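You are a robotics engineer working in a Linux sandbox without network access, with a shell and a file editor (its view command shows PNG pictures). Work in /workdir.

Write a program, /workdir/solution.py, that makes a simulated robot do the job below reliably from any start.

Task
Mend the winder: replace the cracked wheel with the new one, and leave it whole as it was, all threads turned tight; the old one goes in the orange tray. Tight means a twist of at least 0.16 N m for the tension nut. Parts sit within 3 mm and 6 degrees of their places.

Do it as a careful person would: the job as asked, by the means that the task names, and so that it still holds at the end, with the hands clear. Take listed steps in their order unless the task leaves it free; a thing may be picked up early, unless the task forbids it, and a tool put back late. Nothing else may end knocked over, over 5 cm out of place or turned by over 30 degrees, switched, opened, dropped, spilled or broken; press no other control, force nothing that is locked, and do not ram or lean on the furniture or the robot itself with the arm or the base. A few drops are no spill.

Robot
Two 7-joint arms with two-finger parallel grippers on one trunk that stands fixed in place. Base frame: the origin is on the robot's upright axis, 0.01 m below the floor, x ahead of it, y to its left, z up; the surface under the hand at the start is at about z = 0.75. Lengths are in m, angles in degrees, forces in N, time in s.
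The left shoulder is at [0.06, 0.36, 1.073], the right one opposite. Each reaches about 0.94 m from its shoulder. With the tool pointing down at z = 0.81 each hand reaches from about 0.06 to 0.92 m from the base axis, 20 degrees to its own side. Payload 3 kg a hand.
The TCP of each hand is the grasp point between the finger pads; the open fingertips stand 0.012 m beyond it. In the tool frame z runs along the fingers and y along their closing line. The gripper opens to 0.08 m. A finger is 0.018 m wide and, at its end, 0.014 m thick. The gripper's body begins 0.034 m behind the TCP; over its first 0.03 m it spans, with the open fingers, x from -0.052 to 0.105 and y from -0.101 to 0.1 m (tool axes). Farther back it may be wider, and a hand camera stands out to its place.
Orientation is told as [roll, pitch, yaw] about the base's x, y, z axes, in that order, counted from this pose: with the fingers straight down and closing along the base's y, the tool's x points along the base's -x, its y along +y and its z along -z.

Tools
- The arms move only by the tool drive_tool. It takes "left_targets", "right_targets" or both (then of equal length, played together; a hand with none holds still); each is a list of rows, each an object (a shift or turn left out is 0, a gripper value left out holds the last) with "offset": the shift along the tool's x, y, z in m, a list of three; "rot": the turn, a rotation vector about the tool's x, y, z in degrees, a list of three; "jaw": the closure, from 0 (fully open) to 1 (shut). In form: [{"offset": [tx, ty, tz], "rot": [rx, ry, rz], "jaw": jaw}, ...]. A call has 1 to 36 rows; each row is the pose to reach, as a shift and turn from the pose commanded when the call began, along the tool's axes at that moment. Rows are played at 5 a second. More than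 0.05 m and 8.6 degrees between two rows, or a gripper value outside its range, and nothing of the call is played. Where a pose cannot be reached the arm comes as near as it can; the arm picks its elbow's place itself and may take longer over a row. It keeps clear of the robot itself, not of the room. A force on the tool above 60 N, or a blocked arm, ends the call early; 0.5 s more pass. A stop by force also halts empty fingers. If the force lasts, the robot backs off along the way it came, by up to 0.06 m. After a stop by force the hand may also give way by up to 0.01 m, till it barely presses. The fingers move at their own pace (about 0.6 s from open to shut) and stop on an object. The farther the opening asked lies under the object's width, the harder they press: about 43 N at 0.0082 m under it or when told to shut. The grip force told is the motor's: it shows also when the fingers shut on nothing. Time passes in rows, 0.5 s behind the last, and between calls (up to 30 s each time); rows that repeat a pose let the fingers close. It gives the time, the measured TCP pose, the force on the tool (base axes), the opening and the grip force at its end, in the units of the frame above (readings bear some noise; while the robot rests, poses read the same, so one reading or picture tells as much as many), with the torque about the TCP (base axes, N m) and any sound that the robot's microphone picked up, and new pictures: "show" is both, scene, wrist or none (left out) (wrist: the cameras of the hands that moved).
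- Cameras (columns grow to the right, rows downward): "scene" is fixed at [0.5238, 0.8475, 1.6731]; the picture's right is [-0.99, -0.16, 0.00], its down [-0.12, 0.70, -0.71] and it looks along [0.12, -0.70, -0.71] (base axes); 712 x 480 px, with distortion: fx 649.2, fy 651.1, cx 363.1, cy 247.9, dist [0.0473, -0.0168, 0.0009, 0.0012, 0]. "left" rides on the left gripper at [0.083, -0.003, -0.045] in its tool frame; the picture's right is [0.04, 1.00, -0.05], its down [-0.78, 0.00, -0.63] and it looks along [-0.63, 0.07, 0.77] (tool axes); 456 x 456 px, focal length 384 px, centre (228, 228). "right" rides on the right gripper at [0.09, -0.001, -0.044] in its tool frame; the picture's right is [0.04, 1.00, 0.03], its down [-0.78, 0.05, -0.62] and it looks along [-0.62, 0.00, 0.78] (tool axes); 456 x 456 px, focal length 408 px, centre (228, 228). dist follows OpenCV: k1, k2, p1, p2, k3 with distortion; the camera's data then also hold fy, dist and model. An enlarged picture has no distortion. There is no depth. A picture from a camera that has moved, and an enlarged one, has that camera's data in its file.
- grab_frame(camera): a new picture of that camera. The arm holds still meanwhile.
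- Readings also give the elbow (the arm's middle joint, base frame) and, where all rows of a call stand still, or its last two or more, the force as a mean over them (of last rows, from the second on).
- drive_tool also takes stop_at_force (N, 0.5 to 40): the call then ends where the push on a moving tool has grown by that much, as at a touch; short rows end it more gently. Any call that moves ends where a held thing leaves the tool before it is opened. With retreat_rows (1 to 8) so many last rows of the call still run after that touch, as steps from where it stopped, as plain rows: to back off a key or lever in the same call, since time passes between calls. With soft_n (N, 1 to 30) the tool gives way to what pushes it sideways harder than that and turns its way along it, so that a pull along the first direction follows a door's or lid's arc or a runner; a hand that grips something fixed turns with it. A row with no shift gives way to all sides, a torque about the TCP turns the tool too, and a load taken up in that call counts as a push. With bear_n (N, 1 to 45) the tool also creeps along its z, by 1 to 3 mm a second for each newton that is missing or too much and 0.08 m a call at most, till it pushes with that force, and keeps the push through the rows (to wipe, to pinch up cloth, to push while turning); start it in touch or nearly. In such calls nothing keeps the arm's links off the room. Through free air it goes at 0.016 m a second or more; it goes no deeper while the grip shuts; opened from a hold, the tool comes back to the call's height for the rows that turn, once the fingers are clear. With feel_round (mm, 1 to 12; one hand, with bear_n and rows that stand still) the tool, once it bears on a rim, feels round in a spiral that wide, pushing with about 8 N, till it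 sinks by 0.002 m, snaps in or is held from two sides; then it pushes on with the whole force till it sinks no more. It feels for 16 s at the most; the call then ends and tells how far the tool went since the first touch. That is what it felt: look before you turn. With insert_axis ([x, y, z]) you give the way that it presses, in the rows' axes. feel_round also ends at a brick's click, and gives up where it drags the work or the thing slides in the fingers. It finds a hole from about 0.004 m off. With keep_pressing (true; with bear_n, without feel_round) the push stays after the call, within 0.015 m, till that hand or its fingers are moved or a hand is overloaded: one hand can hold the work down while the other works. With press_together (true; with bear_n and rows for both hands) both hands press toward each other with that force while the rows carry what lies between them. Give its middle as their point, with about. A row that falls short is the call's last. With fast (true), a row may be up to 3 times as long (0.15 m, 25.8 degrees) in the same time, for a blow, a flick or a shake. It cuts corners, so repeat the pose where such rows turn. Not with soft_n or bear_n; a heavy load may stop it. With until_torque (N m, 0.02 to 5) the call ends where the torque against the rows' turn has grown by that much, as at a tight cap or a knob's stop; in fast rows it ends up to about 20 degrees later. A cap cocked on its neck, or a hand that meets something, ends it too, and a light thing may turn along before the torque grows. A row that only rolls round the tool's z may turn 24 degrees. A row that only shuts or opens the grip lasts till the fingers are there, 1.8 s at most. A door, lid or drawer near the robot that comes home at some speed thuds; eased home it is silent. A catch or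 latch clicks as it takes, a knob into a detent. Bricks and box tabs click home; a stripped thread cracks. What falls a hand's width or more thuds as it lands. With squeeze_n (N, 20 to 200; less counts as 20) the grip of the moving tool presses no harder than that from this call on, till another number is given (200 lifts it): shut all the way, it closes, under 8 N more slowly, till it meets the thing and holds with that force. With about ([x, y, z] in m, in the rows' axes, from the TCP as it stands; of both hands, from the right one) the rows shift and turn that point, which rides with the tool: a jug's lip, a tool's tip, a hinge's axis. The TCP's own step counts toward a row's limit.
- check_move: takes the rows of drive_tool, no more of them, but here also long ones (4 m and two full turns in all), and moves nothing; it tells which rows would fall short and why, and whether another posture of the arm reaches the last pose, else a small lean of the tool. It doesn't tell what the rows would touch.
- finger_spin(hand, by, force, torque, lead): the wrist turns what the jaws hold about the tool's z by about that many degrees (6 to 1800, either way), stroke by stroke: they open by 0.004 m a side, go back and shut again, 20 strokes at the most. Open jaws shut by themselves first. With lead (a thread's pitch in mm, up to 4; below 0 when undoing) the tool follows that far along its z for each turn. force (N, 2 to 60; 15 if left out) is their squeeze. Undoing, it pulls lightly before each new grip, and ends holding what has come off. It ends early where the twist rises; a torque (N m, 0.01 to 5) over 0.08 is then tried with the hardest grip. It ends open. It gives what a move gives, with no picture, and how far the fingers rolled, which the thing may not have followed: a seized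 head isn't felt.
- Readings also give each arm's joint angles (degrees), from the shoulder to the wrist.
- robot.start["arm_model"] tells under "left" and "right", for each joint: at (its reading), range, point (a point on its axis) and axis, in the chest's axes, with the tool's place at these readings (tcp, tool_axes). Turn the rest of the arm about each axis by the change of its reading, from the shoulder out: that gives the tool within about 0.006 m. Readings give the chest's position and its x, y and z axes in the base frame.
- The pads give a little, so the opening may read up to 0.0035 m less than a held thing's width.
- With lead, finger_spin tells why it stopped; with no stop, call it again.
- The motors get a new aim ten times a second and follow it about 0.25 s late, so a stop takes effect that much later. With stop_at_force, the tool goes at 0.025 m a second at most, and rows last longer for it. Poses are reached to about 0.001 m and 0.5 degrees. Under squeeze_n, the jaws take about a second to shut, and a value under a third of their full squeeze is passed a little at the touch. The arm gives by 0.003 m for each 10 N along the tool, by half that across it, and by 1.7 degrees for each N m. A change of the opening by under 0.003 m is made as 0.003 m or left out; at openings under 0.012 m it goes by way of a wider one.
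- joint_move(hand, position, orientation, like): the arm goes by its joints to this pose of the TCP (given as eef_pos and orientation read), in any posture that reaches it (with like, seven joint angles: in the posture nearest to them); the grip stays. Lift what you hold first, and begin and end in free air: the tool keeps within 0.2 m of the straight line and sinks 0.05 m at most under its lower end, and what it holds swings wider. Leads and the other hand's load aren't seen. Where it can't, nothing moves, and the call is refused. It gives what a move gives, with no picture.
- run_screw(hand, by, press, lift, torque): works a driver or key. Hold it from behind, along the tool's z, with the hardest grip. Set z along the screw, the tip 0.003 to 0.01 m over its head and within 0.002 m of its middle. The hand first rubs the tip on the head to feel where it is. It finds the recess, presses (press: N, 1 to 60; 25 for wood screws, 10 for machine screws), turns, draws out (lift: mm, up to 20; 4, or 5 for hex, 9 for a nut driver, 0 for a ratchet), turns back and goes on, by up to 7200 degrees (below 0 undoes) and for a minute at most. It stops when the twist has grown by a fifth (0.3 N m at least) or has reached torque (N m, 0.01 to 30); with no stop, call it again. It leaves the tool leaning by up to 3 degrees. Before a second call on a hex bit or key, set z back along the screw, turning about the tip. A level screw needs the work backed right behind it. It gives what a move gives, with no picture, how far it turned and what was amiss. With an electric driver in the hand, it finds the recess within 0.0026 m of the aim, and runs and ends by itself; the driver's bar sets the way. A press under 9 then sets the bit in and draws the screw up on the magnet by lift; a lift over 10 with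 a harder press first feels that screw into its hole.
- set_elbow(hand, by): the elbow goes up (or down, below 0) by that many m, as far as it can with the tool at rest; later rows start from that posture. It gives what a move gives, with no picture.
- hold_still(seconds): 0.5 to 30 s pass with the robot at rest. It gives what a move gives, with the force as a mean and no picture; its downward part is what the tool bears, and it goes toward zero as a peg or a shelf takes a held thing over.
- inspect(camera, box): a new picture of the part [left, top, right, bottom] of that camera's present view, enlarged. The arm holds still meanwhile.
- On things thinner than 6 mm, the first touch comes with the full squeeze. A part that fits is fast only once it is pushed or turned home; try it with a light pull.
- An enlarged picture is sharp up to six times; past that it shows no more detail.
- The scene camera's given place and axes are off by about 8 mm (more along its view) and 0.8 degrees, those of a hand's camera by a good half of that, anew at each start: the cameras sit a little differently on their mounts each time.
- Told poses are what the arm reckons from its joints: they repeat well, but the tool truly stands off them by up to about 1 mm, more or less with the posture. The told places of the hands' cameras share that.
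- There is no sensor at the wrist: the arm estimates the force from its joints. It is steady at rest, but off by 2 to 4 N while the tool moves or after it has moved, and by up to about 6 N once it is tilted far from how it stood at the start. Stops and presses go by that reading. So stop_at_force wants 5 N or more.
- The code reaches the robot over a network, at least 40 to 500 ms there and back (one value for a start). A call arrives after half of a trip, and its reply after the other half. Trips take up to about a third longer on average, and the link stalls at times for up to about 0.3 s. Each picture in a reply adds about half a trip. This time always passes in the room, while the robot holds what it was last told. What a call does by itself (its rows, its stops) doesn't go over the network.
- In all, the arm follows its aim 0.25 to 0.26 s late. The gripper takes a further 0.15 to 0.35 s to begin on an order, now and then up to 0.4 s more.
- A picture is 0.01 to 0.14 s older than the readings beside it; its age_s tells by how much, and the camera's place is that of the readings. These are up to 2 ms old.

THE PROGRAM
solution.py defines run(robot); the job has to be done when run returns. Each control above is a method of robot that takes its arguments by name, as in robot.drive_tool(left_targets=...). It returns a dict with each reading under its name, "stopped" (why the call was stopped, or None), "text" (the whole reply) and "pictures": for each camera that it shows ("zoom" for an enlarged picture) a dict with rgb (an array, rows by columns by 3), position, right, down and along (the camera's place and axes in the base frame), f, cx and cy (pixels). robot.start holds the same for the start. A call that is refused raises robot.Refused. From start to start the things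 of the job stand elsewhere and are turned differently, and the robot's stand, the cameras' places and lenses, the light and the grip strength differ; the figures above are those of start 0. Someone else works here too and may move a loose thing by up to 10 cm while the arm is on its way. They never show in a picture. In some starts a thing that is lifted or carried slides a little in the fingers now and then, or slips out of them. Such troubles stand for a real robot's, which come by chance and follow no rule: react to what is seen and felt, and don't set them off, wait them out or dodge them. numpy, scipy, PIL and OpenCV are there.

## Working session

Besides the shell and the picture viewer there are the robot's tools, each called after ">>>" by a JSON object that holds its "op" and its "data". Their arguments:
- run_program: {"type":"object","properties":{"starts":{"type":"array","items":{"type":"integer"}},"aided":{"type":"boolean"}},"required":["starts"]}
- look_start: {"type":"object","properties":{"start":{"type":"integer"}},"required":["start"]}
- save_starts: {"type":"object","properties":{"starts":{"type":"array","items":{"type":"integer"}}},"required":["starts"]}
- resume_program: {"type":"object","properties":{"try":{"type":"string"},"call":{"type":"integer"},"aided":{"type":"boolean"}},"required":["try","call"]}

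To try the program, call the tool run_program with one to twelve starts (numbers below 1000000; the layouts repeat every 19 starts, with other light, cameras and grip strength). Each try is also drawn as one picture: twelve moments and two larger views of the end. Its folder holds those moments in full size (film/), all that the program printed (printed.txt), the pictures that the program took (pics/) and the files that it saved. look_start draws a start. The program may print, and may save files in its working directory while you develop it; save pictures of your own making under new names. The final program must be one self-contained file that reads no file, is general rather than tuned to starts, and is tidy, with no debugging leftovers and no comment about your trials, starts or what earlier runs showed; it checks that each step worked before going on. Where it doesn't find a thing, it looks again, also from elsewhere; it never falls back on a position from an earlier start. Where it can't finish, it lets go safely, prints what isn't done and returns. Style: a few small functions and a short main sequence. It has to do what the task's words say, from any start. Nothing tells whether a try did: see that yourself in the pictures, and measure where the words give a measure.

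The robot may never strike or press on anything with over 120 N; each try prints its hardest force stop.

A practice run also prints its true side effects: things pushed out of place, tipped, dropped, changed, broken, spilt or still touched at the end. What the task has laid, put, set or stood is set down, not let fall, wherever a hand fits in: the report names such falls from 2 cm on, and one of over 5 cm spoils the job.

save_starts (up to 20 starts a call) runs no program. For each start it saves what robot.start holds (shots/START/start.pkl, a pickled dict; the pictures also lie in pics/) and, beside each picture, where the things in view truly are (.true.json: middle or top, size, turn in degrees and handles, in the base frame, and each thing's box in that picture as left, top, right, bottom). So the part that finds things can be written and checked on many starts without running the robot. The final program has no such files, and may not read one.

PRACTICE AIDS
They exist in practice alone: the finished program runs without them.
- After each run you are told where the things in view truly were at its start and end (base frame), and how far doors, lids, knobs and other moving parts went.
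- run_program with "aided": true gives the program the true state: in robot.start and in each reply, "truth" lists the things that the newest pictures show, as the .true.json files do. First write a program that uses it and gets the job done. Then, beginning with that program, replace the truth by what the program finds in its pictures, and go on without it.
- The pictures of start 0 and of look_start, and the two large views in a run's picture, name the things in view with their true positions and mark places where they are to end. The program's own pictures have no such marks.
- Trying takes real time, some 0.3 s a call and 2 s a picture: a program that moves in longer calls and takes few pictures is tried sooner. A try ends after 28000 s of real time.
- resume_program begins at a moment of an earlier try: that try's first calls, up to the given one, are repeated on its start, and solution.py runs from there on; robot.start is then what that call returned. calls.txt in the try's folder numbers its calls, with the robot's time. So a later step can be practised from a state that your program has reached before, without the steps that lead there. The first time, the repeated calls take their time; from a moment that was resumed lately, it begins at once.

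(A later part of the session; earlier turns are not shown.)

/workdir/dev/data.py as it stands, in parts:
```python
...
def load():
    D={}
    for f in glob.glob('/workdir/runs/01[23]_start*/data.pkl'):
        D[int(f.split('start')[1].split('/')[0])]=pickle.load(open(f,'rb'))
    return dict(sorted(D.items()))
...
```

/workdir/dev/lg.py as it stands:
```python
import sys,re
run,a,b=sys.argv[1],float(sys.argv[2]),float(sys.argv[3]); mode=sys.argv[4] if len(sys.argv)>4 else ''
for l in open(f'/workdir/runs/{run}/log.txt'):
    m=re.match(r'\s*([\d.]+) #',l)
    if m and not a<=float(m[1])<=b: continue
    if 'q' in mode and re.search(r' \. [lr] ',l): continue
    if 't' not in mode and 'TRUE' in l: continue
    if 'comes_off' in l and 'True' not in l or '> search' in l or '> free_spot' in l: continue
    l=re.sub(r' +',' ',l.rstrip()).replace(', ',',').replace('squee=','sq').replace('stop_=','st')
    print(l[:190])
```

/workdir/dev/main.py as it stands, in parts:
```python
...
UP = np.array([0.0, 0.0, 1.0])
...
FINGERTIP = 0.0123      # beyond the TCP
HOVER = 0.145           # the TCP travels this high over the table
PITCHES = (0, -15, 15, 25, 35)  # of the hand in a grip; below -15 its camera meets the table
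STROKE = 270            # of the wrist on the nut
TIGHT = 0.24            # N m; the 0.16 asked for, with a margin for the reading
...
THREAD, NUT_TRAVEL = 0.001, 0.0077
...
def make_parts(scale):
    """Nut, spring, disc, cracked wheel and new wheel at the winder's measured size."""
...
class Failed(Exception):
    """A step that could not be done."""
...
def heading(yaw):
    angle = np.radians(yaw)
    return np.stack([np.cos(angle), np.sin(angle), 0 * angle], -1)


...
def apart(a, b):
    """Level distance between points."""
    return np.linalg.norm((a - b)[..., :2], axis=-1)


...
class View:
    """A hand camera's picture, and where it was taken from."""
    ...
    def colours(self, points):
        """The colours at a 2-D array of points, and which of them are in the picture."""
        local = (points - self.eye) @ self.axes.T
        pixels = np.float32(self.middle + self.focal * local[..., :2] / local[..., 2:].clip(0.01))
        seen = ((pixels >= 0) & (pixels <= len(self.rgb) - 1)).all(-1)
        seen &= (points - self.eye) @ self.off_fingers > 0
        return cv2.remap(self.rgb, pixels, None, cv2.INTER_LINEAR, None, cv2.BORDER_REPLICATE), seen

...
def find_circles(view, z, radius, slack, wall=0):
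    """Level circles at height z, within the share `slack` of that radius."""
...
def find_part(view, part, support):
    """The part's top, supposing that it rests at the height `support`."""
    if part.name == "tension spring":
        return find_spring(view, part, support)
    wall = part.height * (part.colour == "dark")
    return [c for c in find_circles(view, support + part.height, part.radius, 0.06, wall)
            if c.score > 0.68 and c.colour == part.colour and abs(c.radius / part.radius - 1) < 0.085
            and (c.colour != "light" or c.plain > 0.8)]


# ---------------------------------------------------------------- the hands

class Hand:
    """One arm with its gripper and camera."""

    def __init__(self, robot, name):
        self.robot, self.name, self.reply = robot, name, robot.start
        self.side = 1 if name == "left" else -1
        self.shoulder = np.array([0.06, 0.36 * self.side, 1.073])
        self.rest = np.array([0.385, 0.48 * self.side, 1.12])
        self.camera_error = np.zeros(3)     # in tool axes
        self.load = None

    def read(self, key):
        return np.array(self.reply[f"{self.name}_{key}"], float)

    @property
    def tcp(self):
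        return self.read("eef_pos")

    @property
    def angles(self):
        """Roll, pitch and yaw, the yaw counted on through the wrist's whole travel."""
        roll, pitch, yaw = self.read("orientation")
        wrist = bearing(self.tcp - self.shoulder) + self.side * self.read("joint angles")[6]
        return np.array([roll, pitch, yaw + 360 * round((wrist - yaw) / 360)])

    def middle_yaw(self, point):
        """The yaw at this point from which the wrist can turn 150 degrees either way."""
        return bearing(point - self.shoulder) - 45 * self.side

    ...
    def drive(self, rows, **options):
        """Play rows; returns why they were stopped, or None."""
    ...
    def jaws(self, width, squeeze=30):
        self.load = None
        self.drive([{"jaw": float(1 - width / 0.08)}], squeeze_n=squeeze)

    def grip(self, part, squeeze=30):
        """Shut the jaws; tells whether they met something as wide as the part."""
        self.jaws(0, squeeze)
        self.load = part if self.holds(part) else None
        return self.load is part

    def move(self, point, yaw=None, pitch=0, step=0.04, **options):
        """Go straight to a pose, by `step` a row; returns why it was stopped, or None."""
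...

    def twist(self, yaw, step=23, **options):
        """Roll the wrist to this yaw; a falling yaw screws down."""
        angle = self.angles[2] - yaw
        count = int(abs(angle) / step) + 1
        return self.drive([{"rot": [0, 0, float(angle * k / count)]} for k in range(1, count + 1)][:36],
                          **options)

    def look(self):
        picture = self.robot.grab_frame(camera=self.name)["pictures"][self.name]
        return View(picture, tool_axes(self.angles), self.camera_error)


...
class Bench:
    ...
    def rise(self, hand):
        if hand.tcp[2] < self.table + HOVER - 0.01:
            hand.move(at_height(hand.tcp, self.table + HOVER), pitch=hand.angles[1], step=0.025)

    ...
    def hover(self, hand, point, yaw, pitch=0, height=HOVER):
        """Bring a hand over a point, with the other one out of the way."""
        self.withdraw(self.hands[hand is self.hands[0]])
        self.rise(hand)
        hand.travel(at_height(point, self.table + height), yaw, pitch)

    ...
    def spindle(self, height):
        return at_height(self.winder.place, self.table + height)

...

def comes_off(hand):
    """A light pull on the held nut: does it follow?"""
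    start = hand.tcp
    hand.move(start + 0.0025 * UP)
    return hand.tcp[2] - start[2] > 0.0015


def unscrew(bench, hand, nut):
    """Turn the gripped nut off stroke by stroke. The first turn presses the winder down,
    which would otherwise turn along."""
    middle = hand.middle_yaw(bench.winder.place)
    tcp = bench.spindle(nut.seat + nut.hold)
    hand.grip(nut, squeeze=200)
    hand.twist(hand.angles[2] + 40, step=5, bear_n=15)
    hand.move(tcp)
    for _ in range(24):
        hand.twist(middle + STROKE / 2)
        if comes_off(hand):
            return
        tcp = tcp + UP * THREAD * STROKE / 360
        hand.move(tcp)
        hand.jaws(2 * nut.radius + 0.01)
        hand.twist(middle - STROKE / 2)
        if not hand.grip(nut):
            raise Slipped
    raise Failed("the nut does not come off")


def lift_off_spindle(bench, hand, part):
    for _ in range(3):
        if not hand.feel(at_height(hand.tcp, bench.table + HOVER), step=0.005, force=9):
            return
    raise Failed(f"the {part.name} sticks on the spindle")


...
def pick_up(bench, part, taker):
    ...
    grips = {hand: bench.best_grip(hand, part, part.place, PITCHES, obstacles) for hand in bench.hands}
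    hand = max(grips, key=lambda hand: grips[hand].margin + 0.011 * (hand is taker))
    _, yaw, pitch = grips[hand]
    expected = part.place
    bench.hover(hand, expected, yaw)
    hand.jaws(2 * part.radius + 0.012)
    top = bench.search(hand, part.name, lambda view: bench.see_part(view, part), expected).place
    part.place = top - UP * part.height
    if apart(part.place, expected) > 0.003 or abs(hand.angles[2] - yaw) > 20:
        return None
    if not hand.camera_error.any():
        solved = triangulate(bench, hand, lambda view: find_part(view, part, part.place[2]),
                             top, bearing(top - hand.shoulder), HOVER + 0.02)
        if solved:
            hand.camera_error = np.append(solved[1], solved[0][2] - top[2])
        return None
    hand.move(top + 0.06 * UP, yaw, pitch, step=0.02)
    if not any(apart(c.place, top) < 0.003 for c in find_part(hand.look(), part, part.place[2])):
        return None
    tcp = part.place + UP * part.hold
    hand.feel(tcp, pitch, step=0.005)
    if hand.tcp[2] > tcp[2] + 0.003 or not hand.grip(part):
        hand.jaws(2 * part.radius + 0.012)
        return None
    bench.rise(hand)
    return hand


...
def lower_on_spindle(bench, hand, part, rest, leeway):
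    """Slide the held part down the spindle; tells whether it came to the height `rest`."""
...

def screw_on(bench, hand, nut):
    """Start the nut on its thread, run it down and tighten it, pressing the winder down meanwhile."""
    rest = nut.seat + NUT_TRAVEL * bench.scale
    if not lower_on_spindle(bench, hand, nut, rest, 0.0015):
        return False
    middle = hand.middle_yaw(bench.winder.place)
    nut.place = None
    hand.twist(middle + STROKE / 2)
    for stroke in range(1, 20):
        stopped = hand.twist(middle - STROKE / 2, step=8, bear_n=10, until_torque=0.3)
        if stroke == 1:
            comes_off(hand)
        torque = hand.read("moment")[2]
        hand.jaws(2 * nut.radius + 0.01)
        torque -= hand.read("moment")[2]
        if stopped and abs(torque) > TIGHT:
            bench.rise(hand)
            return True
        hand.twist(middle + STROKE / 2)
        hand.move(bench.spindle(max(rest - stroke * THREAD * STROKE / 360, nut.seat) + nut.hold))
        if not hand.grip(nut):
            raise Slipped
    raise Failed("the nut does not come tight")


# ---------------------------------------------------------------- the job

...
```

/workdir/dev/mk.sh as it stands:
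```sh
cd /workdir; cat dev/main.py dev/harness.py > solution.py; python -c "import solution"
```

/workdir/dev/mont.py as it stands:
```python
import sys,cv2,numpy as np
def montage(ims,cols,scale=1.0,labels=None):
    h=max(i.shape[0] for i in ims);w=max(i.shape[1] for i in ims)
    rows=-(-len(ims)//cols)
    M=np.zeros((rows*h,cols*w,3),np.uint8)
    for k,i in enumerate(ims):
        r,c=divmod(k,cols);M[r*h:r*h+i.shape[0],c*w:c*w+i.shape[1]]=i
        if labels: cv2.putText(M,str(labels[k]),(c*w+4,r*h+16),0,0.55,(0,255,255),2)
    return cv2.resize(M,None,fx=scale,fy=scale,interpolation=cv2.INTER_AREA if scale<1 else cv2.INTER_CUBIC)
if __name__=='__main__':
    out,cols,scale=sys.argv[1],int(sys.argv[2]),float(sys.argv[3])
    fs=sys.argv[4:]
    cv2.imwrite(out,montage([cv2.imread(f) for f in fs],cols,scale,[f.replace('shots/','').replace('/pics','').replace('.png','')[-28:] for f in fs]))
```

```bash
cd /workdir && sed -n 301,330p runs/014_start4/log.txt | cut -c1-200; sed -n '165,185p' runs/014_start4/calls.txt | cut -c1-120; python dev/mont.py dev/m.png 3 1 runs/014_start4/pics/176_right.png runs/014_start4/pics/180_right.png runs/014_start4/pics/182_right.png
```

```text
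246.4 #145   > pick_up  wheel[ 0.6488 -0.2167  0.7357] right
249.7 #146      . r 12  0.6489 -0.2169 h0.1441 [0.0, -0.1, 13.7] F [0.7, 0.4, 0.2] Mz 0.03 w 0.0452 0.0
250.7 #147      . r 1 squee=30 0.6490 -0.2167 h0.1440 [0.0, -0.1, 13.7] F [0.6, 0.3, 0.3] Mz 0.04 w 0.0502 0.0
250.7 #147    > search  right new wheel <lambda> [ 0.6488 -0.2167  0.7357]
250.7 #148    < search ([ 0.6503 -0.2184  0.7487] 0.01913 0.9795 light 1)
252.6 #149      . r 5  0.6497 -0.2185 h0.0725 [0.0, -0.1, 13.7] F [-0.3, -0.7, 0.7] Mz 0.09 w 0.0502 0.0
252.6 #150   < pick_up None
252.6 #150   > pick_up  wheel[ 0.6503 -0.2184  0.7357] right
254.1 #151      . r 4  0.6501 -0.2181 h0.1452 [0.0, -0.1, 13.7] F [0.1, 0.6, 0.2] Mz -0.15 w 0.0502 0.0
255.1 #152      . r 2  0.6501 -0.2181 h0.1451 [0.0, -0.1, 13.7] F [0.1, 0.6, 0.3] Mz -0.15 w 0.0502 0.1
255.9 #153      . r 1 squee=30 0.6501 -0.2181 h0.1452 [0.0, -0.1, 13.7] F [0.0, 0.7, 0.2] Mz -0.15 w 0.0502 0.1
255.9 #153    > search  right new wheel <lambda> [ 0.6503 -0.2184  0.7357]
255.9 #154    < search ([ 0.6503 -0.2184  0.7487] 0.01915 0.9795 light 1)
257.7 #155      . r 5  0.6502 -0.2192 h0.0723 [0.2, 0.3, 13.2] F [-0.3, -0.3, 0.7] Mz 0.06 w 0.0502 0.0
257.7 #156   < pick_up None
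257.7 #156   > pick_up  wheel[ 0.6503 -0.2184  0.7357] right
259.3 #157      . r 4  0.6499 -0.2187 h0.1456 [0.2, 0.3, 13.2] F [1.3, 0.1, -0.1] Mz -0.04 w 0.0502 0.2
260.3 #158      . r 2  0.6508 -0.2184 h0.1453 [-0.2, -0.1, 13.7] F [0.4, 0.1, 0.3] Mz -0.09 w 0.0502 0.1
261.0 #159      . r 1 squee=30 0.6507 -0.2183 h0.1452 [-0.1, -0.1, 13.7] F [0.5, 0.0, 0.3] Mz -0.09 w 0.0502 0.1
261.0 #159    > search  right new wheel <lambda> [ 0.6503 -0.2184  0.7357]
261.0 #160    < search ([ 0.6502 -0.2188  0.7487] 0.01915 0.9791 light 1)
262.9 #161      . r 5  0.6504 -0.2190 h0.0721 [-0.1, 0.1, 13.3] F [0.0, 0.3, 0.3] Mz 0.09 w 0.0502 0.0
262.9 #162   < pick_up None
262.9 #162   > pick_up  wheel[ 0.6502 -0.2188  0.7357] right
264.4 #163      . r 4  0.6501 -0.2186 h0.1453 [-0.1, 0.0, 13.3] F [0.3, 0.2, 0.3] Mz 0.08 w 0.0502 0.1
265.4 #164      . r 2  0.6500 -0.2186 h0.1454 [-0.1, 0.0, 13.3] F [0.3, 0.1, 0.4] Mz 0.09 w 0.0502 0.0
266.2 #165      . r 1 squee=30 0.6500 -0.2186 h0.1454 [-0.1, 0.0, 13.3] F [0.3, 0.2, 0.3] Mz 0.09 w 0.0502 0.0
266.2 #165    > search  right new wheel <lambda> [ 0.6502 -0.2188  0.7357]
266.2 #166    < search ([ 0.6502 -0.2185  0.7487] 0.01921 0.9759 light 1)
268.1 #167      . r 5  0.6506 -0.2188 h0.0726 [-0.1, 0.2, 13.6] F [-0.1, 0.6, -0.3] Mz -0.04 w 0.0502 0.0
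165 266.2 s drive_tool
166 266.3 s grab_frame
167 268.1 s drive_tool
168 268.1 s grab_frame
169 269.6 s drive_tool
170 270.6 s drive_tool
171 271.4 s drive_tool
172 271.4 s grab_frame
173 273.2 s drive_tool
174 273.3 s grab_frame
175 274.8 s drive_tool
176 275.7 s drive_tool
177 276.5 s drive_tool
178 276.6 s grab_frame
179 278.4 s drive_tool
180 278.5 s grab_frame
181 279.9 s drive_tool
182 280.9 s drive_tool
183 281.7 s drive_tool
184 281.8 s grab_frame
185 283.5 s drive_tool
```

View /workdir/dev/m.png

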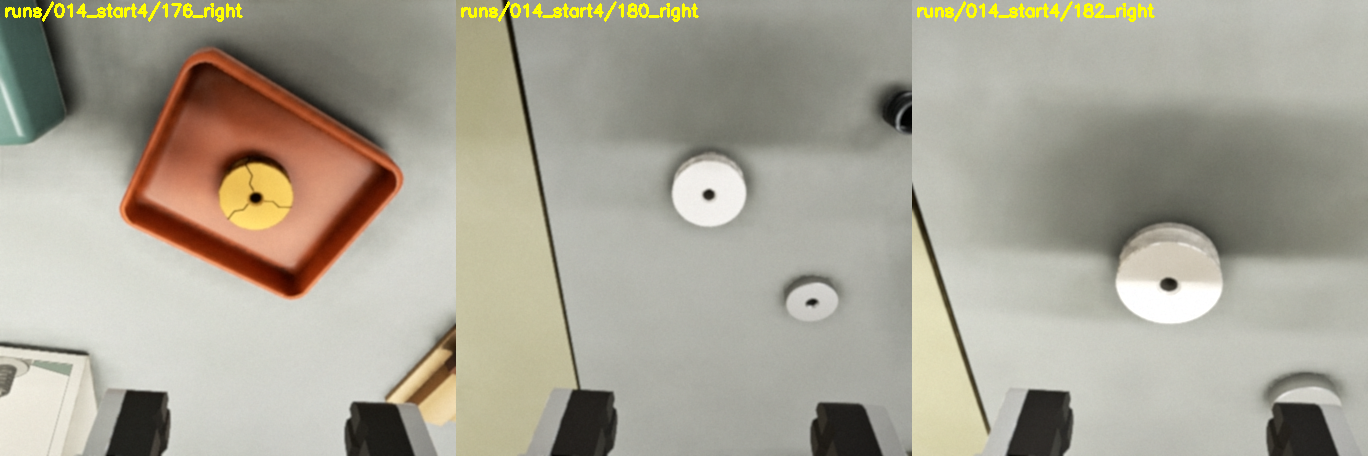

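```bash
cd /workdir && cat dev/data.py | head -40; cat runs/014_start4/pics/182_right.json; cat > dev/pv.py <<'E'
import json,sys,pickle,glob,numpy as np
sys.path.insert(0,'/workdir/dev')
from PIL import Image
import main as M
def view(png,err=None):
    j=json.load(open(png[:-4]+'.json')); 
    pic=dict(j); pic['rgb']=np.array(Image.open(png).convert('RGB'))
    # tool axes guessed from the camera's
    r,d,a=(np.array(j[k]) for k in('right','down','along'))
    y=r; z=-0.625*d+0.78*a; x=np.cross(y,z); T=np.array([x,y,z]).T
    return M.View(pic,T,np.zeros(3) if err is None else err)
def state(run): return pickle.load(open(f'/workdir/runs/{run}/state.pkl','rb'))
E
python - <<'E'
import sys; sys.path.insert(0,'/workdir/dev')
from pv import *
s=state('014_start4'); P=M.make_parts(s['scale'])
for n in (180,182,188):
    v=view(f'/workdir/runs/014_start4/pics/{n}_right.png',s['err']['right'])
    print(n,M.find_circles(v,s['table']+P[4].height,P[4].radius,0.06))
E
ls runs/014_start17/pics | grep png | tr '\n' ' '
```

```text
import glob,pickle,numpy as np,cv2,sys
sys.path.insert(0,'/workdir/dev')
from mont import montage
def load():
    D={}
    for f in glob.glob('/workdir/runs/01[23]_start*/data.pkl'):
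        D[int(f.split('start')[1].split('/')[0])]=pickle.load(open(f,'rb'))
    return dict(sorted(D.items()))
def save(ims,cols,scale=1,labels=None,name='m'):
    cv2.imwrite(f'/workdir/dev/{name}.png',montage([np.ascontiguousarray(np.clip(i,0,255).astype(np.uint8)[...,::-1]) for i in ims],cols,scale,labels))
{"position": [0.5614, -0.2422, 0.8551], "right": [-0.2408, 0.9686, -0.0627], "down": [0.8144, 0.2369, 0.5299], "along": [0.5281, 0.0765, -0.8457], "f": 379.8, "cx": 228.0, "cy": 228.0, "age_s": 0.028}180 [Circle(place=array([ 0.65014509, -0.2185302 ,  0.74871703]), radius=np.float64(0.019128096846768767), score=np.float64(0.979399110336741), colour='light', plain=np.float64(1.0)), Circle(place=array([ 0.69834874, -0.14214986,  0.74871703]), radius=np.float64(0.016752402016740997), score=np.float64(0.557882228040521), colour='light', plain=np.float64(0.6666666666666666))]
182 [Circle(place=array([ 0.64987809, -0.2184908 ,  0.74871703]), radius=np.float64(0.019110254915210775), score=np.float64(0.5916740636456934), colour='light', plain=np.float64(0.5601851851851852))]
188 [Circle(place=array([ 0.64983119, -0.21861042,  0.74871703]), radius=np.float64(0.01912447072393214), score=np.float64(0.5986545846149014), colour='light', plain=np.float64(0.5555555555555556))]
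000_left.png 000_right.png 000_scene.png 003_left.png 006_left.png 008_left.png 010_left.png 013_left.png 015_left.png 019_right.png 021_right.png 023_right.png 026_right.png 028_right.png 030_right.png 033_right.png 035_right.png 037_right.png 040_right.png 042_right.png 045_right.png 057_right.png 059_right.png 147_right.png 161_right.png 175_right.png 191_left.png 193_left.png 196_left.png 198_left.png 200_left.png 202_left.png 204_left.png 208_left.png 210_left.png 215_left.png 222_left.png 226_right.png 228_right.png 234_right.png 242_right.png 244_right.png 248_right.png 251_right.png 253_right.png 257_right.png 259_right.png 264_right.png 266_right.png 270_right.png 272_right.png 276_right.png 278_right.png 282_right.png 285_right.png 289_right.png 291_right.png 295_right.png 297_right.png 301_right.png 303_right.png 308_right.png 310_right.png 314_right.png 316_right.png 320_right.png 322_right.png 326_right.png 328_right.png 333_right.png 335_right.png 339_right.png 341_right.png 345_right.png 347_right.png 351_right.png 353_right.png 358_right.png 360_right.png 364_right.png 366_right.png 370_right.png 372_right.png 376_right.png 378_right.png 382_right.png 385_right.png 
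```

```bash
cd /workdir && R=runs/014_start17/pics; python dev/mont.py dev/m.png 4 0.85 $R/242_right.png $R/244_right.png $R/248_right.png $R/251_right.png $R/253_right.png $R/208_left.png $R/210_left.png $R/228_right.png; python - <<'E'
import sys; sys.path.insert(0,'/workdir/dev')
from pv import *
np.set_printoptions(precision=4,suppress=True)
s=state('014_start17'); P=M.make_parts(s['scale'])
for n in (242,244,248,251,253):
    v=view(f'/workdir/runs/014_start17/pics/{n}_right.png',s['err']['right'])
    print(n,[(c.place,round(c.radius/P[2].radius,3),round(c.score,2),c.colour,round(c.plain,2)) for c in M.find_circles(v,s['table']+P[2].height,P[2].radius,0.06)])
E
```

```text
242 [(array([ 0.8204, -0.2617,  0.7524]), np.float64(0.991), np.float64(0.95), 'light', np.float64(1.0))]
244 [(array([ 0.7851, -0.3378,  0.7524]), np.float64(1.003), np.float64(0.63), 'light', np.float64(1.0))]
248 [(array([ 0.785 , -0.3385,  0.7524]), np.float64(0.999), np.float64(0.98), 'light', np.float64(1.0))]
251 [(array([ 0.7854, -0.3389,  0.7524]), np.float64(0.988), np.float64(0.95), 'light', np.float64(1.0))]
253 []
```

View /workdir/dev/m.png

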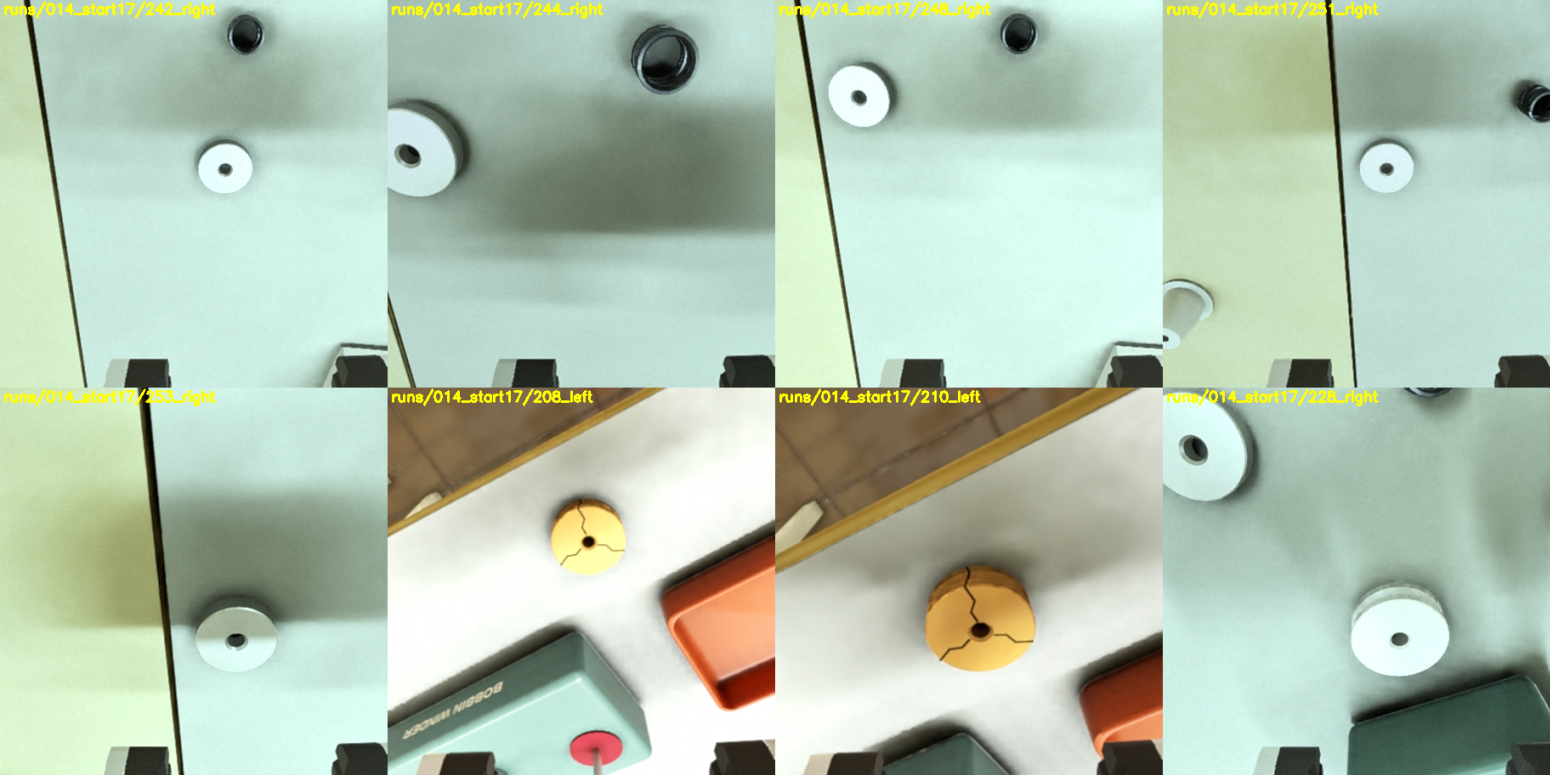

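```bash
cd /workdir && python dev/lg.py 014_start4 68 112 | cut -c1-150; echo ...; python dev/lg.py 014_start4 140 165 | cut -c1-150
```

```text
 68.6 #48 . r 2 0.5910 -0.0025 h0.2053 [0.0,-0.2,30.8] F [0.6,0.5,0.8] Mz -0.07 w 0.02 0.1
 68.6 #49 < search ([0.6167 0.0131 0.7808] 31.1 [0.0902 0.1905])
 69.9 #50 . r 1 sq30 0.5908 -0.0023 h0.2055 [0.2,0.0,31.2] F [0.9,0.6,0.6] Mz 0.0 w 0.042 0.1
 71.3 #51 . r 3 0.6165 0.0130 h0.1440 [-0.2,0.1,31.1] F [1.0,0.4,0.4] Mz 0.02 w 0.042 0.1
 73.8 #52 . r 10 st6 0.6177 0.0136 h0.1045 [-0.2,0.0,31.1] F [0.2,-0.4,1.4] Mz 0.17 w 0.042 0.0
 75.4 #53 . r 1 sq30 0.6180 0.0132 h0.1046 [0.0,0.1,31.1] F [3.0,-1.2,1.2] Mz 0.1 w 0.0274 27.3
 75.4 #53 > unscrew right nut
 76.7 #54 . r 1 sq200 0.6180 0.0132 h0.1046 [0.0,0.1,31.1] F [3.4,-1.1,1.4] Mz 0.1 w 0.0272 39.7
 78.9 #55 . r 8 bear_=15 0.6172 0.0139 h0.1046 [0.0,-0.2,71.0] F [-3.6,-4.7,14.1] Mz 0.11 w 0.0272 40.1
 79.9 #56 . r 2 0.6172 0.0140 h0.1045 [0.0,-0.1,71.0] F [-0.7,-1.1,14.3] Mz 0.12 w 0.0272 39.5
 81.9 #57 . r 7 0.6165 0.0126 h0.1043 [0.1,0.2,-146.3] F [-3.1,-7.0,17.3] Mz 0.03 w 0.0272 39.1
 82.9 #58 . r 2 0.6166 0.0126 h0.1043 [0.0,-0.2,-146.4] F [-1.2,-4.4,12.9] Mz -0.02 w 0.0271 38.7
 83.8 #59 . r 2 0.6166 0.0126 h0.1043 [0.0,-0.1,-146.4] F [-0.4,-3.6,10.9] Mz 0.01 w 0.0271 39.3
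 85.2 #60 . r 1 sq30 0.6165 0.0126 h0.1042 [0.0,-0.2,-146.4] F [1.7,0.1,0.3] Mz 0.0 w 0.0381 0.0
 88.2 #61 . r 12 0.6172 0.0127 h0.0993 [0.1,0.2,-56.2] F [0.3,-0.3,1.2] Mz -0.02 w 0.0381 0.0
 89.6 #62 . r 1 sq30 0.6170 0.0129 h0.0992 [-0.2,0.0,-56.1] F [0.9,-0.2,0.4] Mz -0.07 w 0.0281 28.5
 92.6 #63 . r 12 0.6166 0.0128 h0.0999 [-0.1,0.1,-145.9] F [-0.2,-1.1,2.8] Mz -0.01 w 0.0281 28.3
 93.6 #64 . r 2 0.6165 0.0128 h0.0999 [0.0,-0.1,-146.0] F [1.2,-0.7,-5.0] Mz 0.01 w 0.0281 28.3
 94.6 #65 . r 2 0.6169 0.0133 h0.1031 [0.0,-0.1,-146.0] F [0.8,-0.2,-10.4] Mz -0.08 w 0.0281 28.0
 96.4 #66 . r 1 sq30 0.6171 0.0133 h0.1033 [0.0,-0.1,-146.0] F [0.9,0.4,0.0] Mz 0.01 w 0.038 0.2
 99.4 #67 . r 12 0.6177 0.0130 h0.1073 [0.0,0.3,-56.7] F [0.2,0.0,1.2] Mz 0.02 w 0.038 0.0
101.0 #68 . r 1 sq30 0.6175 0.0134 h0.1073 [-0.4,0.0,-56.4] F [0.1,-0.4,1.3] Mz 0.08 w 0.0272 27.4
104.0 #69 . r 12 0.6165 0.0130 h0.1082 [0.1,-0.2,-145.9] F [-2.3,-1.6,1.2] Mz -0.03 w 0.0271 26.2
104.9 #70 . r 2 0.6165 0.0130 h0.1083 [0.1,-0.1,-145.8] F [0.9,0.5,-3.5] Mz 0.02 w 0.0271 26.5
105.9 #71 . r 2 0.6167 0.0132 h0.1082 [0.0,0.2,-145.9] F [-1.0,-1.7,-0.7] Mz -0.03 w 0.0271 26.7
107.1 #72 . r 1 sq30 0.6170 0.0135 h0.1077 [-0.1,0.2,-145.9] F [1.0,0.5,-0.3] Mz -0.04 w 0.0381 0.0
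110.1 #73 . r 12 0.6168 0.0132 h0.1072 [0.3,0.4,-56.7] F [0.5,-0.1,0.2] Mz -0.01 w 0.0381 0.0
111.5 #74 . r 1 sq30 0.6171 0.0135 h0.1073 [0.3,0.4,-56.4] F [-0.1,0.2,0.9] Mz -0.01 w 0.0272 27.4
...
141.7 #91 . r 12 0.6160 0.0129 h0.1101 [0.2,0.0,-56.8] F [0.8,0.7,0.2] Mz 0.03 w 0.0377 0.2
143.0 #92 . r 1 sq30 0.6166 0.0127 h0.1103 [0.1,0.0,-56.1] F [-0.5,0.7,0.2] Mz 0.03 w 0.0267 27.5
146.0 #93 . r 12 0.6159 0.0129 h0.1111 [0.0,0.1,-145.9] F [-1.2,-0.8,2.8] Mz -0.02 w 0.0267 27.1
147.0 #94 . r 2 0.6159 0.0129 h0.1111 [0.0,0.1,-146.2] F [0.0,-0.4,-1.7] Mz -0.05 w 0.0267 27.0
148.0 #95 . r 2 0.6166 0.0132 h0.1110 [0.1,0.0,-146.2] F [-2.3,-2.1,0.7] Mz -0.02 w 0.0267 27.6
149.2 #96 . r 1 sq30 0.6166 0.0131 h0.1102 [0.1,0.0,-146.2] F [0.1,-0.6,0.4] Mz -0.03 w 0.0377 0.1
152.1 #97 . r 12 0.6177 0.0130 h0.1103 [-0.2,0.0,-56.4] F [0.2,0.2,0.0] Mz -0.04 w 0.0377 0.1
153.5 #98 . r 1 sq30 0.6173 0.0133 h0.1105 [-0.2,0.0,-56.3] F [0.5,-0.1,0.2] Mz 0.08 w 0.0268 27.9
156.5 #99 . r 12 0.6173 0.0132 h0.1113 [-0.2,-0.1,-145.9] F [-0.9,0.4,1.3] Mz -0.04 w 0.0268 27.9
157.5 #100 . r 2 0.6172 0.0134 h0.1133 [0.5,-0.3,-146.1] F [0.3,0.1,0.3] Mz -0.13 w 0.0268 27.5
157.5 #100 < comes_off True
157.5 #100 < unscrew None
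159.7 #101 . r 8 st9 0.6169 0.0131 h0.1450 [-0.2,-0.1,-146.1] F [0.7,0.1,-1.0] Mz -0.14 w 0.0268 28.0
159.7 #101 < take_off right
159.7 #101 > park right nut
159.7 #101 < free_spot ([ 0.54 -0.078 0.7357] (0.015 30.43 0))
159.7 #101 > set_down right nut [ 0.54 -0.078 0.7357] (0.015 30.43 0)
```

```bash
cd /workdir && python - <<'E'
import re
s=open('dev/main.py').read()
def sub(a,b,new):
    global s
    i=s.index(a); j=s.index(b,i); s=s[:i]+new+s[j:]
s=s.replace('''            and (c.colour != "light" or c.plain > 0.8)]
''','''            and (c.colour != "light" or c.plain > 0.8)]


def still_there(view, part):
    """Whether the part's dark middle is in its place; this shows even in the hand's shadow."""
    radii = np.array([0.001, 0.002, 0.004, 0.007, 2 * part.radius])[:, None, None]
    rings = part.place + UP * part.height + radii * heading(np.arange(0, 360, 10))
    grey = view.colours(rings)[0].max(-1)
    return np.percentile(grey[:-1], 10) < 0.65 * np.percentile(grey[-1], 75)
''')
sub('def comes_off','def lift_off_spindle','''def comes_off(hand):
    """A pull of a few newtons on the held nut: does it follow?"""
    start = hand.tcp
    hand.move(start + UP * GIVE * (hand.read("force")[2] + 6))
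    return hand.tcp[2] - start[2] > 0.0008


def regrip(bench, hand, nut, height, turn):
    """Let go of the nut, wind the wrist to `turn` from its middle and grip again."""
    hand.jaws(2 * nut.radius + 0.01)
    hand.twist(turn)
    hand.move(bench.spindle(height + nut.hold))
    if not hand.grip(nut):
        raise Slipped


def unscrew(bench, hand, nut):
    """Turn the gripped nut off stroke by stroke. The first turn presses the winder down,
    which would otherwise turn along."""
    hand.grip(nut, squeeze=200)
    hand.twist(hand.turn + 40, step=5, bear_n=15)
    for stroke in range(24):
        height = nut.seat + min(stroke * THREAD * STROKE / 360, NUT_TRAVEL)
        regrip(bench, hand, nut, height, -STROKE / 2)
        hand.twist(STROKE / 2)
        if comes_off(hand):
            return
    raise Failed("the nut does not come off")


''')
sub('    def twist(self','    def look(self','''    def twist(self, turn, step=23, **options):
        """Roll the wrist to this turn from its middle; a falling turn screws down."""
        angle = self.turn - turn
        rolls = np.linspace(0, angle, int(abs(angle) / step) + 2)[1:37]
        return self.drive([{"rot": [0, 0, float(roll)]} for roll in rolls], **options)

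''')
s=s.replace('''    def middle_yaw(self, point):''','''    @property
    def turn(self):
        return self.angles[2] - self.middle_yaw(self.tcp)

    def middle_yaw(self, point):''')
s=s.replace('''HOVER = 0.145 ''','''GIVE = 0.0003           # of the arm, for each newton along the tool
HOVER = 0.145 ''')
s=s.replace('''    if apart(part.place, expected) > 0.003 or abs(hand.angles[2] - yaw) > 20:
''','''    if apart(part.place, expected) > 0.003:
''')
s=s.replace('''    hand.move(top + 0.06 * UP, yaw, pitch, step=0.02)
    if not any(apart(c.place, top) < 0.003 for c in find_part(hand.look(), part, part.place[2])):
        return None
''','''    bench.hover(hand, top, yaw)
    hand.move(top + 0.06 * UP, yaw, pitch, step=0.02)
    if not still_there(hand.look(), part):
        return None
''')
sub('def screw_on','# ---------------------------------------------------------------- the job','''def tighten(hand, nut):
    """Turn the seated nut home slowly; returns the twist that it bore."""
    hand.grip(nut, squeeze=200)
    hand.twist(hand.turn - 35, step=1, bear_n=15, until_torque=TIGHT + 0.1)
    loaded = hand.read("moment")[2]
    hand.jaws(2 * nut.radius + 0.01)
    return abs(loaded - hand.read("moment")[2])


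def screw_on(bench, hand, nut):
    """Start the nut on its thread, run it down and tighten it, pressing the winder down meanwhile."""
    height = nut.seat + NUT_TRAVEL * bench.scale
    if not lower_on_spindle(bench, hand, nut, height, 0.0015):
        return False
    hand.twist(STROKE / 2)
    for stroke in range(24):
        bound = hand.twist(-STROKE / 2, step=8, bear_n=10, until_torque=0.3)
        height = max(height - THREAD * (STROKE / 2 - hand.turn) / 360, nut.seat)
        if stroke == 1 and comes_off(hand):
            lift_off_spindle(bench, hand, nut)
            return False
        nut.place = None
        regrip(bench, hand, nut, height, STROKE / 2)
        if bound:
            if tighten(hand, nut) > TIGHT:
                bench.rise(hand)
                return height < nut.seat + 0.002
            hand.grip(nut)
    raise Failed("the nut does not come tight")


''')
open('dev/main.py','w').write(s)
E
sh dev/mk.sh; python - <<'E'
import json,glob,collections
c=collections.Counter()
for f in glob.glob('/workdir/shots/*/pics/*scene*.true.json'):
    j=json.load(open(f)); j=j if isinstance(j,list) else j.get('things',j)
    for t in j:
        if 'wheel' in t['name']: c[t['name'],t.get('tilt')]+=1
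print(c)
E
```

```text
Counter({('new wheel', 0): 39, ('cracked wheel', 0): 39})
```

>>> {"op": "run_program", "data": {"starts": [4,17,5], "aided": true}}

```text
start 4: the program ran to its end; ended at 1167 s after 650 calls; force stops 0; side effects: none; picture: runs/015_start4/film.png
truly, at the start (base frame, m): bobbin winder middle [0.617, 0.012, 0.786], turned -55.0 degrees; new wheel middle [0.65, -0.219, 0.742], turned -125.0 degrees; pressure disc middle [0.617, 0.012, 0.804], turned -55.0 degrees; tension spring middle [0.617, 0.012, 0.817], turned -55.0 degrees; tension nut middle [0.617, 0.012, 0.834], turned -55.0 degrees; cracked wheel middle [0.617, 0.012, 0.793], turned -55.0 degrees; orange tray top [0.57, 0.212, 0.74], turned -86.0 degrees; orange tray middle [0.57, 0.212, 0.749], turned -86.0 degrees; binding nut middle [0.473, 0.384, 0.76], turned -76.0 degrees; binding strip middle [0.582, 0.411, 0.756], turned -76.0 degrees; card rest middle [0.521, 0.445, 0.744], turned -76.0 degrees; cone holder middle [0.779, -0.429, 0.752], turned -42.0 degrees
truly, at the end (base frame, m): bobbin winder middle [0.642, 0.021, 0.786], turned 175.0 degrees; new wheel middle [0.642, 0.021, 0.793], turned 123.0 degrees; pressure disc middle [0.642, 0.021, 0.804], turned 176.0 degrees; tension spring middle [0.644, 0.021, 0.817], turned 172.0 degrees; tension nut middle [0.642, 0.021, 0.834], turned 2.0 degrees; cracked wheel middle [0.573, 0.215, 0.746], turned -52.0 degrees; orange tray top [0.57, 0.212, 0.74], turned -86.0 degrees; cream cotton swatch middle [0.45, 0.477, 0.754], turned -76.0 degrees; card rest middle [0.521, 0.445, 0.744], turned -76.0 degrees; binding strip middle [0.582, 0.411, 0.756], turned -76.0 degrees; purple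 lining swatch middle [0.592, 0.512, 0.754], turned -76.0 degrees; swatch book back middle [0.49, 0.632, 0.758], turned -85.0 degrees
Stopped: the nut does not come tight. Not done: screw the nut tight.

start 17: the program ran to its end; ended at 1680 s after 768 calls; force stops 0; side effects: none; picture: runs/015_start17/film.png
truly, at the start (base frame, m): bobbin winder middle [0.767, -0.038, 0.794], turned -83.0 degrees; new wheel middle [0.78, -0.175, 0.751], turned -114.0 degrees; pressure disc middle [0.767, -0.038, 0.812], turned -83.0 degrees; tension spring middle [0.767, -0.038, 0.825], turned -83.0 degrees; tension nut middle [0.767, -0.038, 0.842], turned -83.0 degrees; cracked wheel middle [0.767, -0.038, 0.801], turned -83.0 degrees; orange tray top [0.751, 0.156, 0.748], turned -84.0 degrees; orange tray middle [0.751, 0.156, 0.758], turned -84.0 degrees; binding nut middle [0.736, 0.332, 0.766], turned -83.0 degrees; cream cotton swatch middle [0.726, 0.419, 0.761], turned -83.0 degrees
truly, at the end (base frame, m): bobbin winder middle [0.766, -0.037, 0.794], turned -81.0 degrees; new wheel middle [0.766, -0.037, 0.801], turned 172.0 degrees; pressure disc middle [0.766, -0.037, 0.812], turned -54.0 degrees; tension spring middle [0.765, -0.036, 0.825], turned 149.0 degrees; tension nut middle [0.766, -0.037, 0.842], turned 150.0 degrees; cracked wheel middle [0.756, 0.151, 0.755], turned -40.0 degrees; orange tray top [0.751, 0.156, 0.749], turned -84.0 degrees
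Stopped: the nut does not come tight. Not done: screw the nut tight.

start 5: the program ran to its end; ended at 797 s after 405 calls; force stops 0; side effects: none; picture: runs/015_start5/film.png
truly, at the start (base frame, m): bobbin winder middle [0.421, 0.009, 0.784], turned -80.0 degrees; new wheel middle [0.646, -0.092, 0.74], turned 167.0 degrees; pressure disc middle [0.421, 0.009, 0.803], turned -80.0 degrees; tension spring middle [0.421, 0.009, 0.816], turned -80.0 degrees; tension nut middle [0.421, 0.009, 0.833], turned -80.0 degrees; cracked wheel middle [0.421, 0.009, 0.792], turned -80.0 degrees; orange tray top [0.574, 0.131, 0.737], turned -112.0 degrees; orange tray middle [0.574, 0.131, 0.745], turned -112.0 degrees; cone holder middle [0.662, -0.369, 0.751], turned -110.0 degrees; binding nut middle [0.419, 0.398, 0.756], turned -67.0 degrees; binding strip middle [0.533, 0.446, 0.753], turned -67.0 degrees; leaflet middle [0.842, 0.148, 0.863], turned -70.0 degrees; card rest middle [0.463, 0.464, 0.741], turned -67.0 degrees
truly, at the end (base frame, m): bobbin winder middle [0.421, 0.011, 0.784], turned -79.0 degrees; new wheel middle [0.422, 0.011, 0.792], turned -150.0 degrees; pressure disc middle [0.421, 0.012, 0.803], turned -73.0 degrees; tension spring middle [0.421, 0.011, 0.816], turned -65.0 degrees; tension nut middle [0.421, 0.011, 0.833], turned -58.0 degrees; cracked wheel middle [0.579, 0.13, 0.743], turned -109.0 degrees; orange tray top [0.574, 0.131, 0.737], turned -112.0 degrees; cream cotton swatch middle [0.385, 0.479, 0.751], turned -67.0 degrees; binding nut middle [0.419, 0.398, 0.756], turned -67.0 degrees; card rest middle [0.463, 0.464, 0.741], turned -67.0 degrees; binding strip middle [0.533, 0.446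, 0.753], turned -67.0 degrees; purple lining swatch middle [0.532, 0.541, 0.751], turned -67.0 degrees; swatch book back middle [0.45, 0.677, 0.752], turned -64.0 degrees
Stopped: the nut does not come tight. Not done: screw the nut tight.
```

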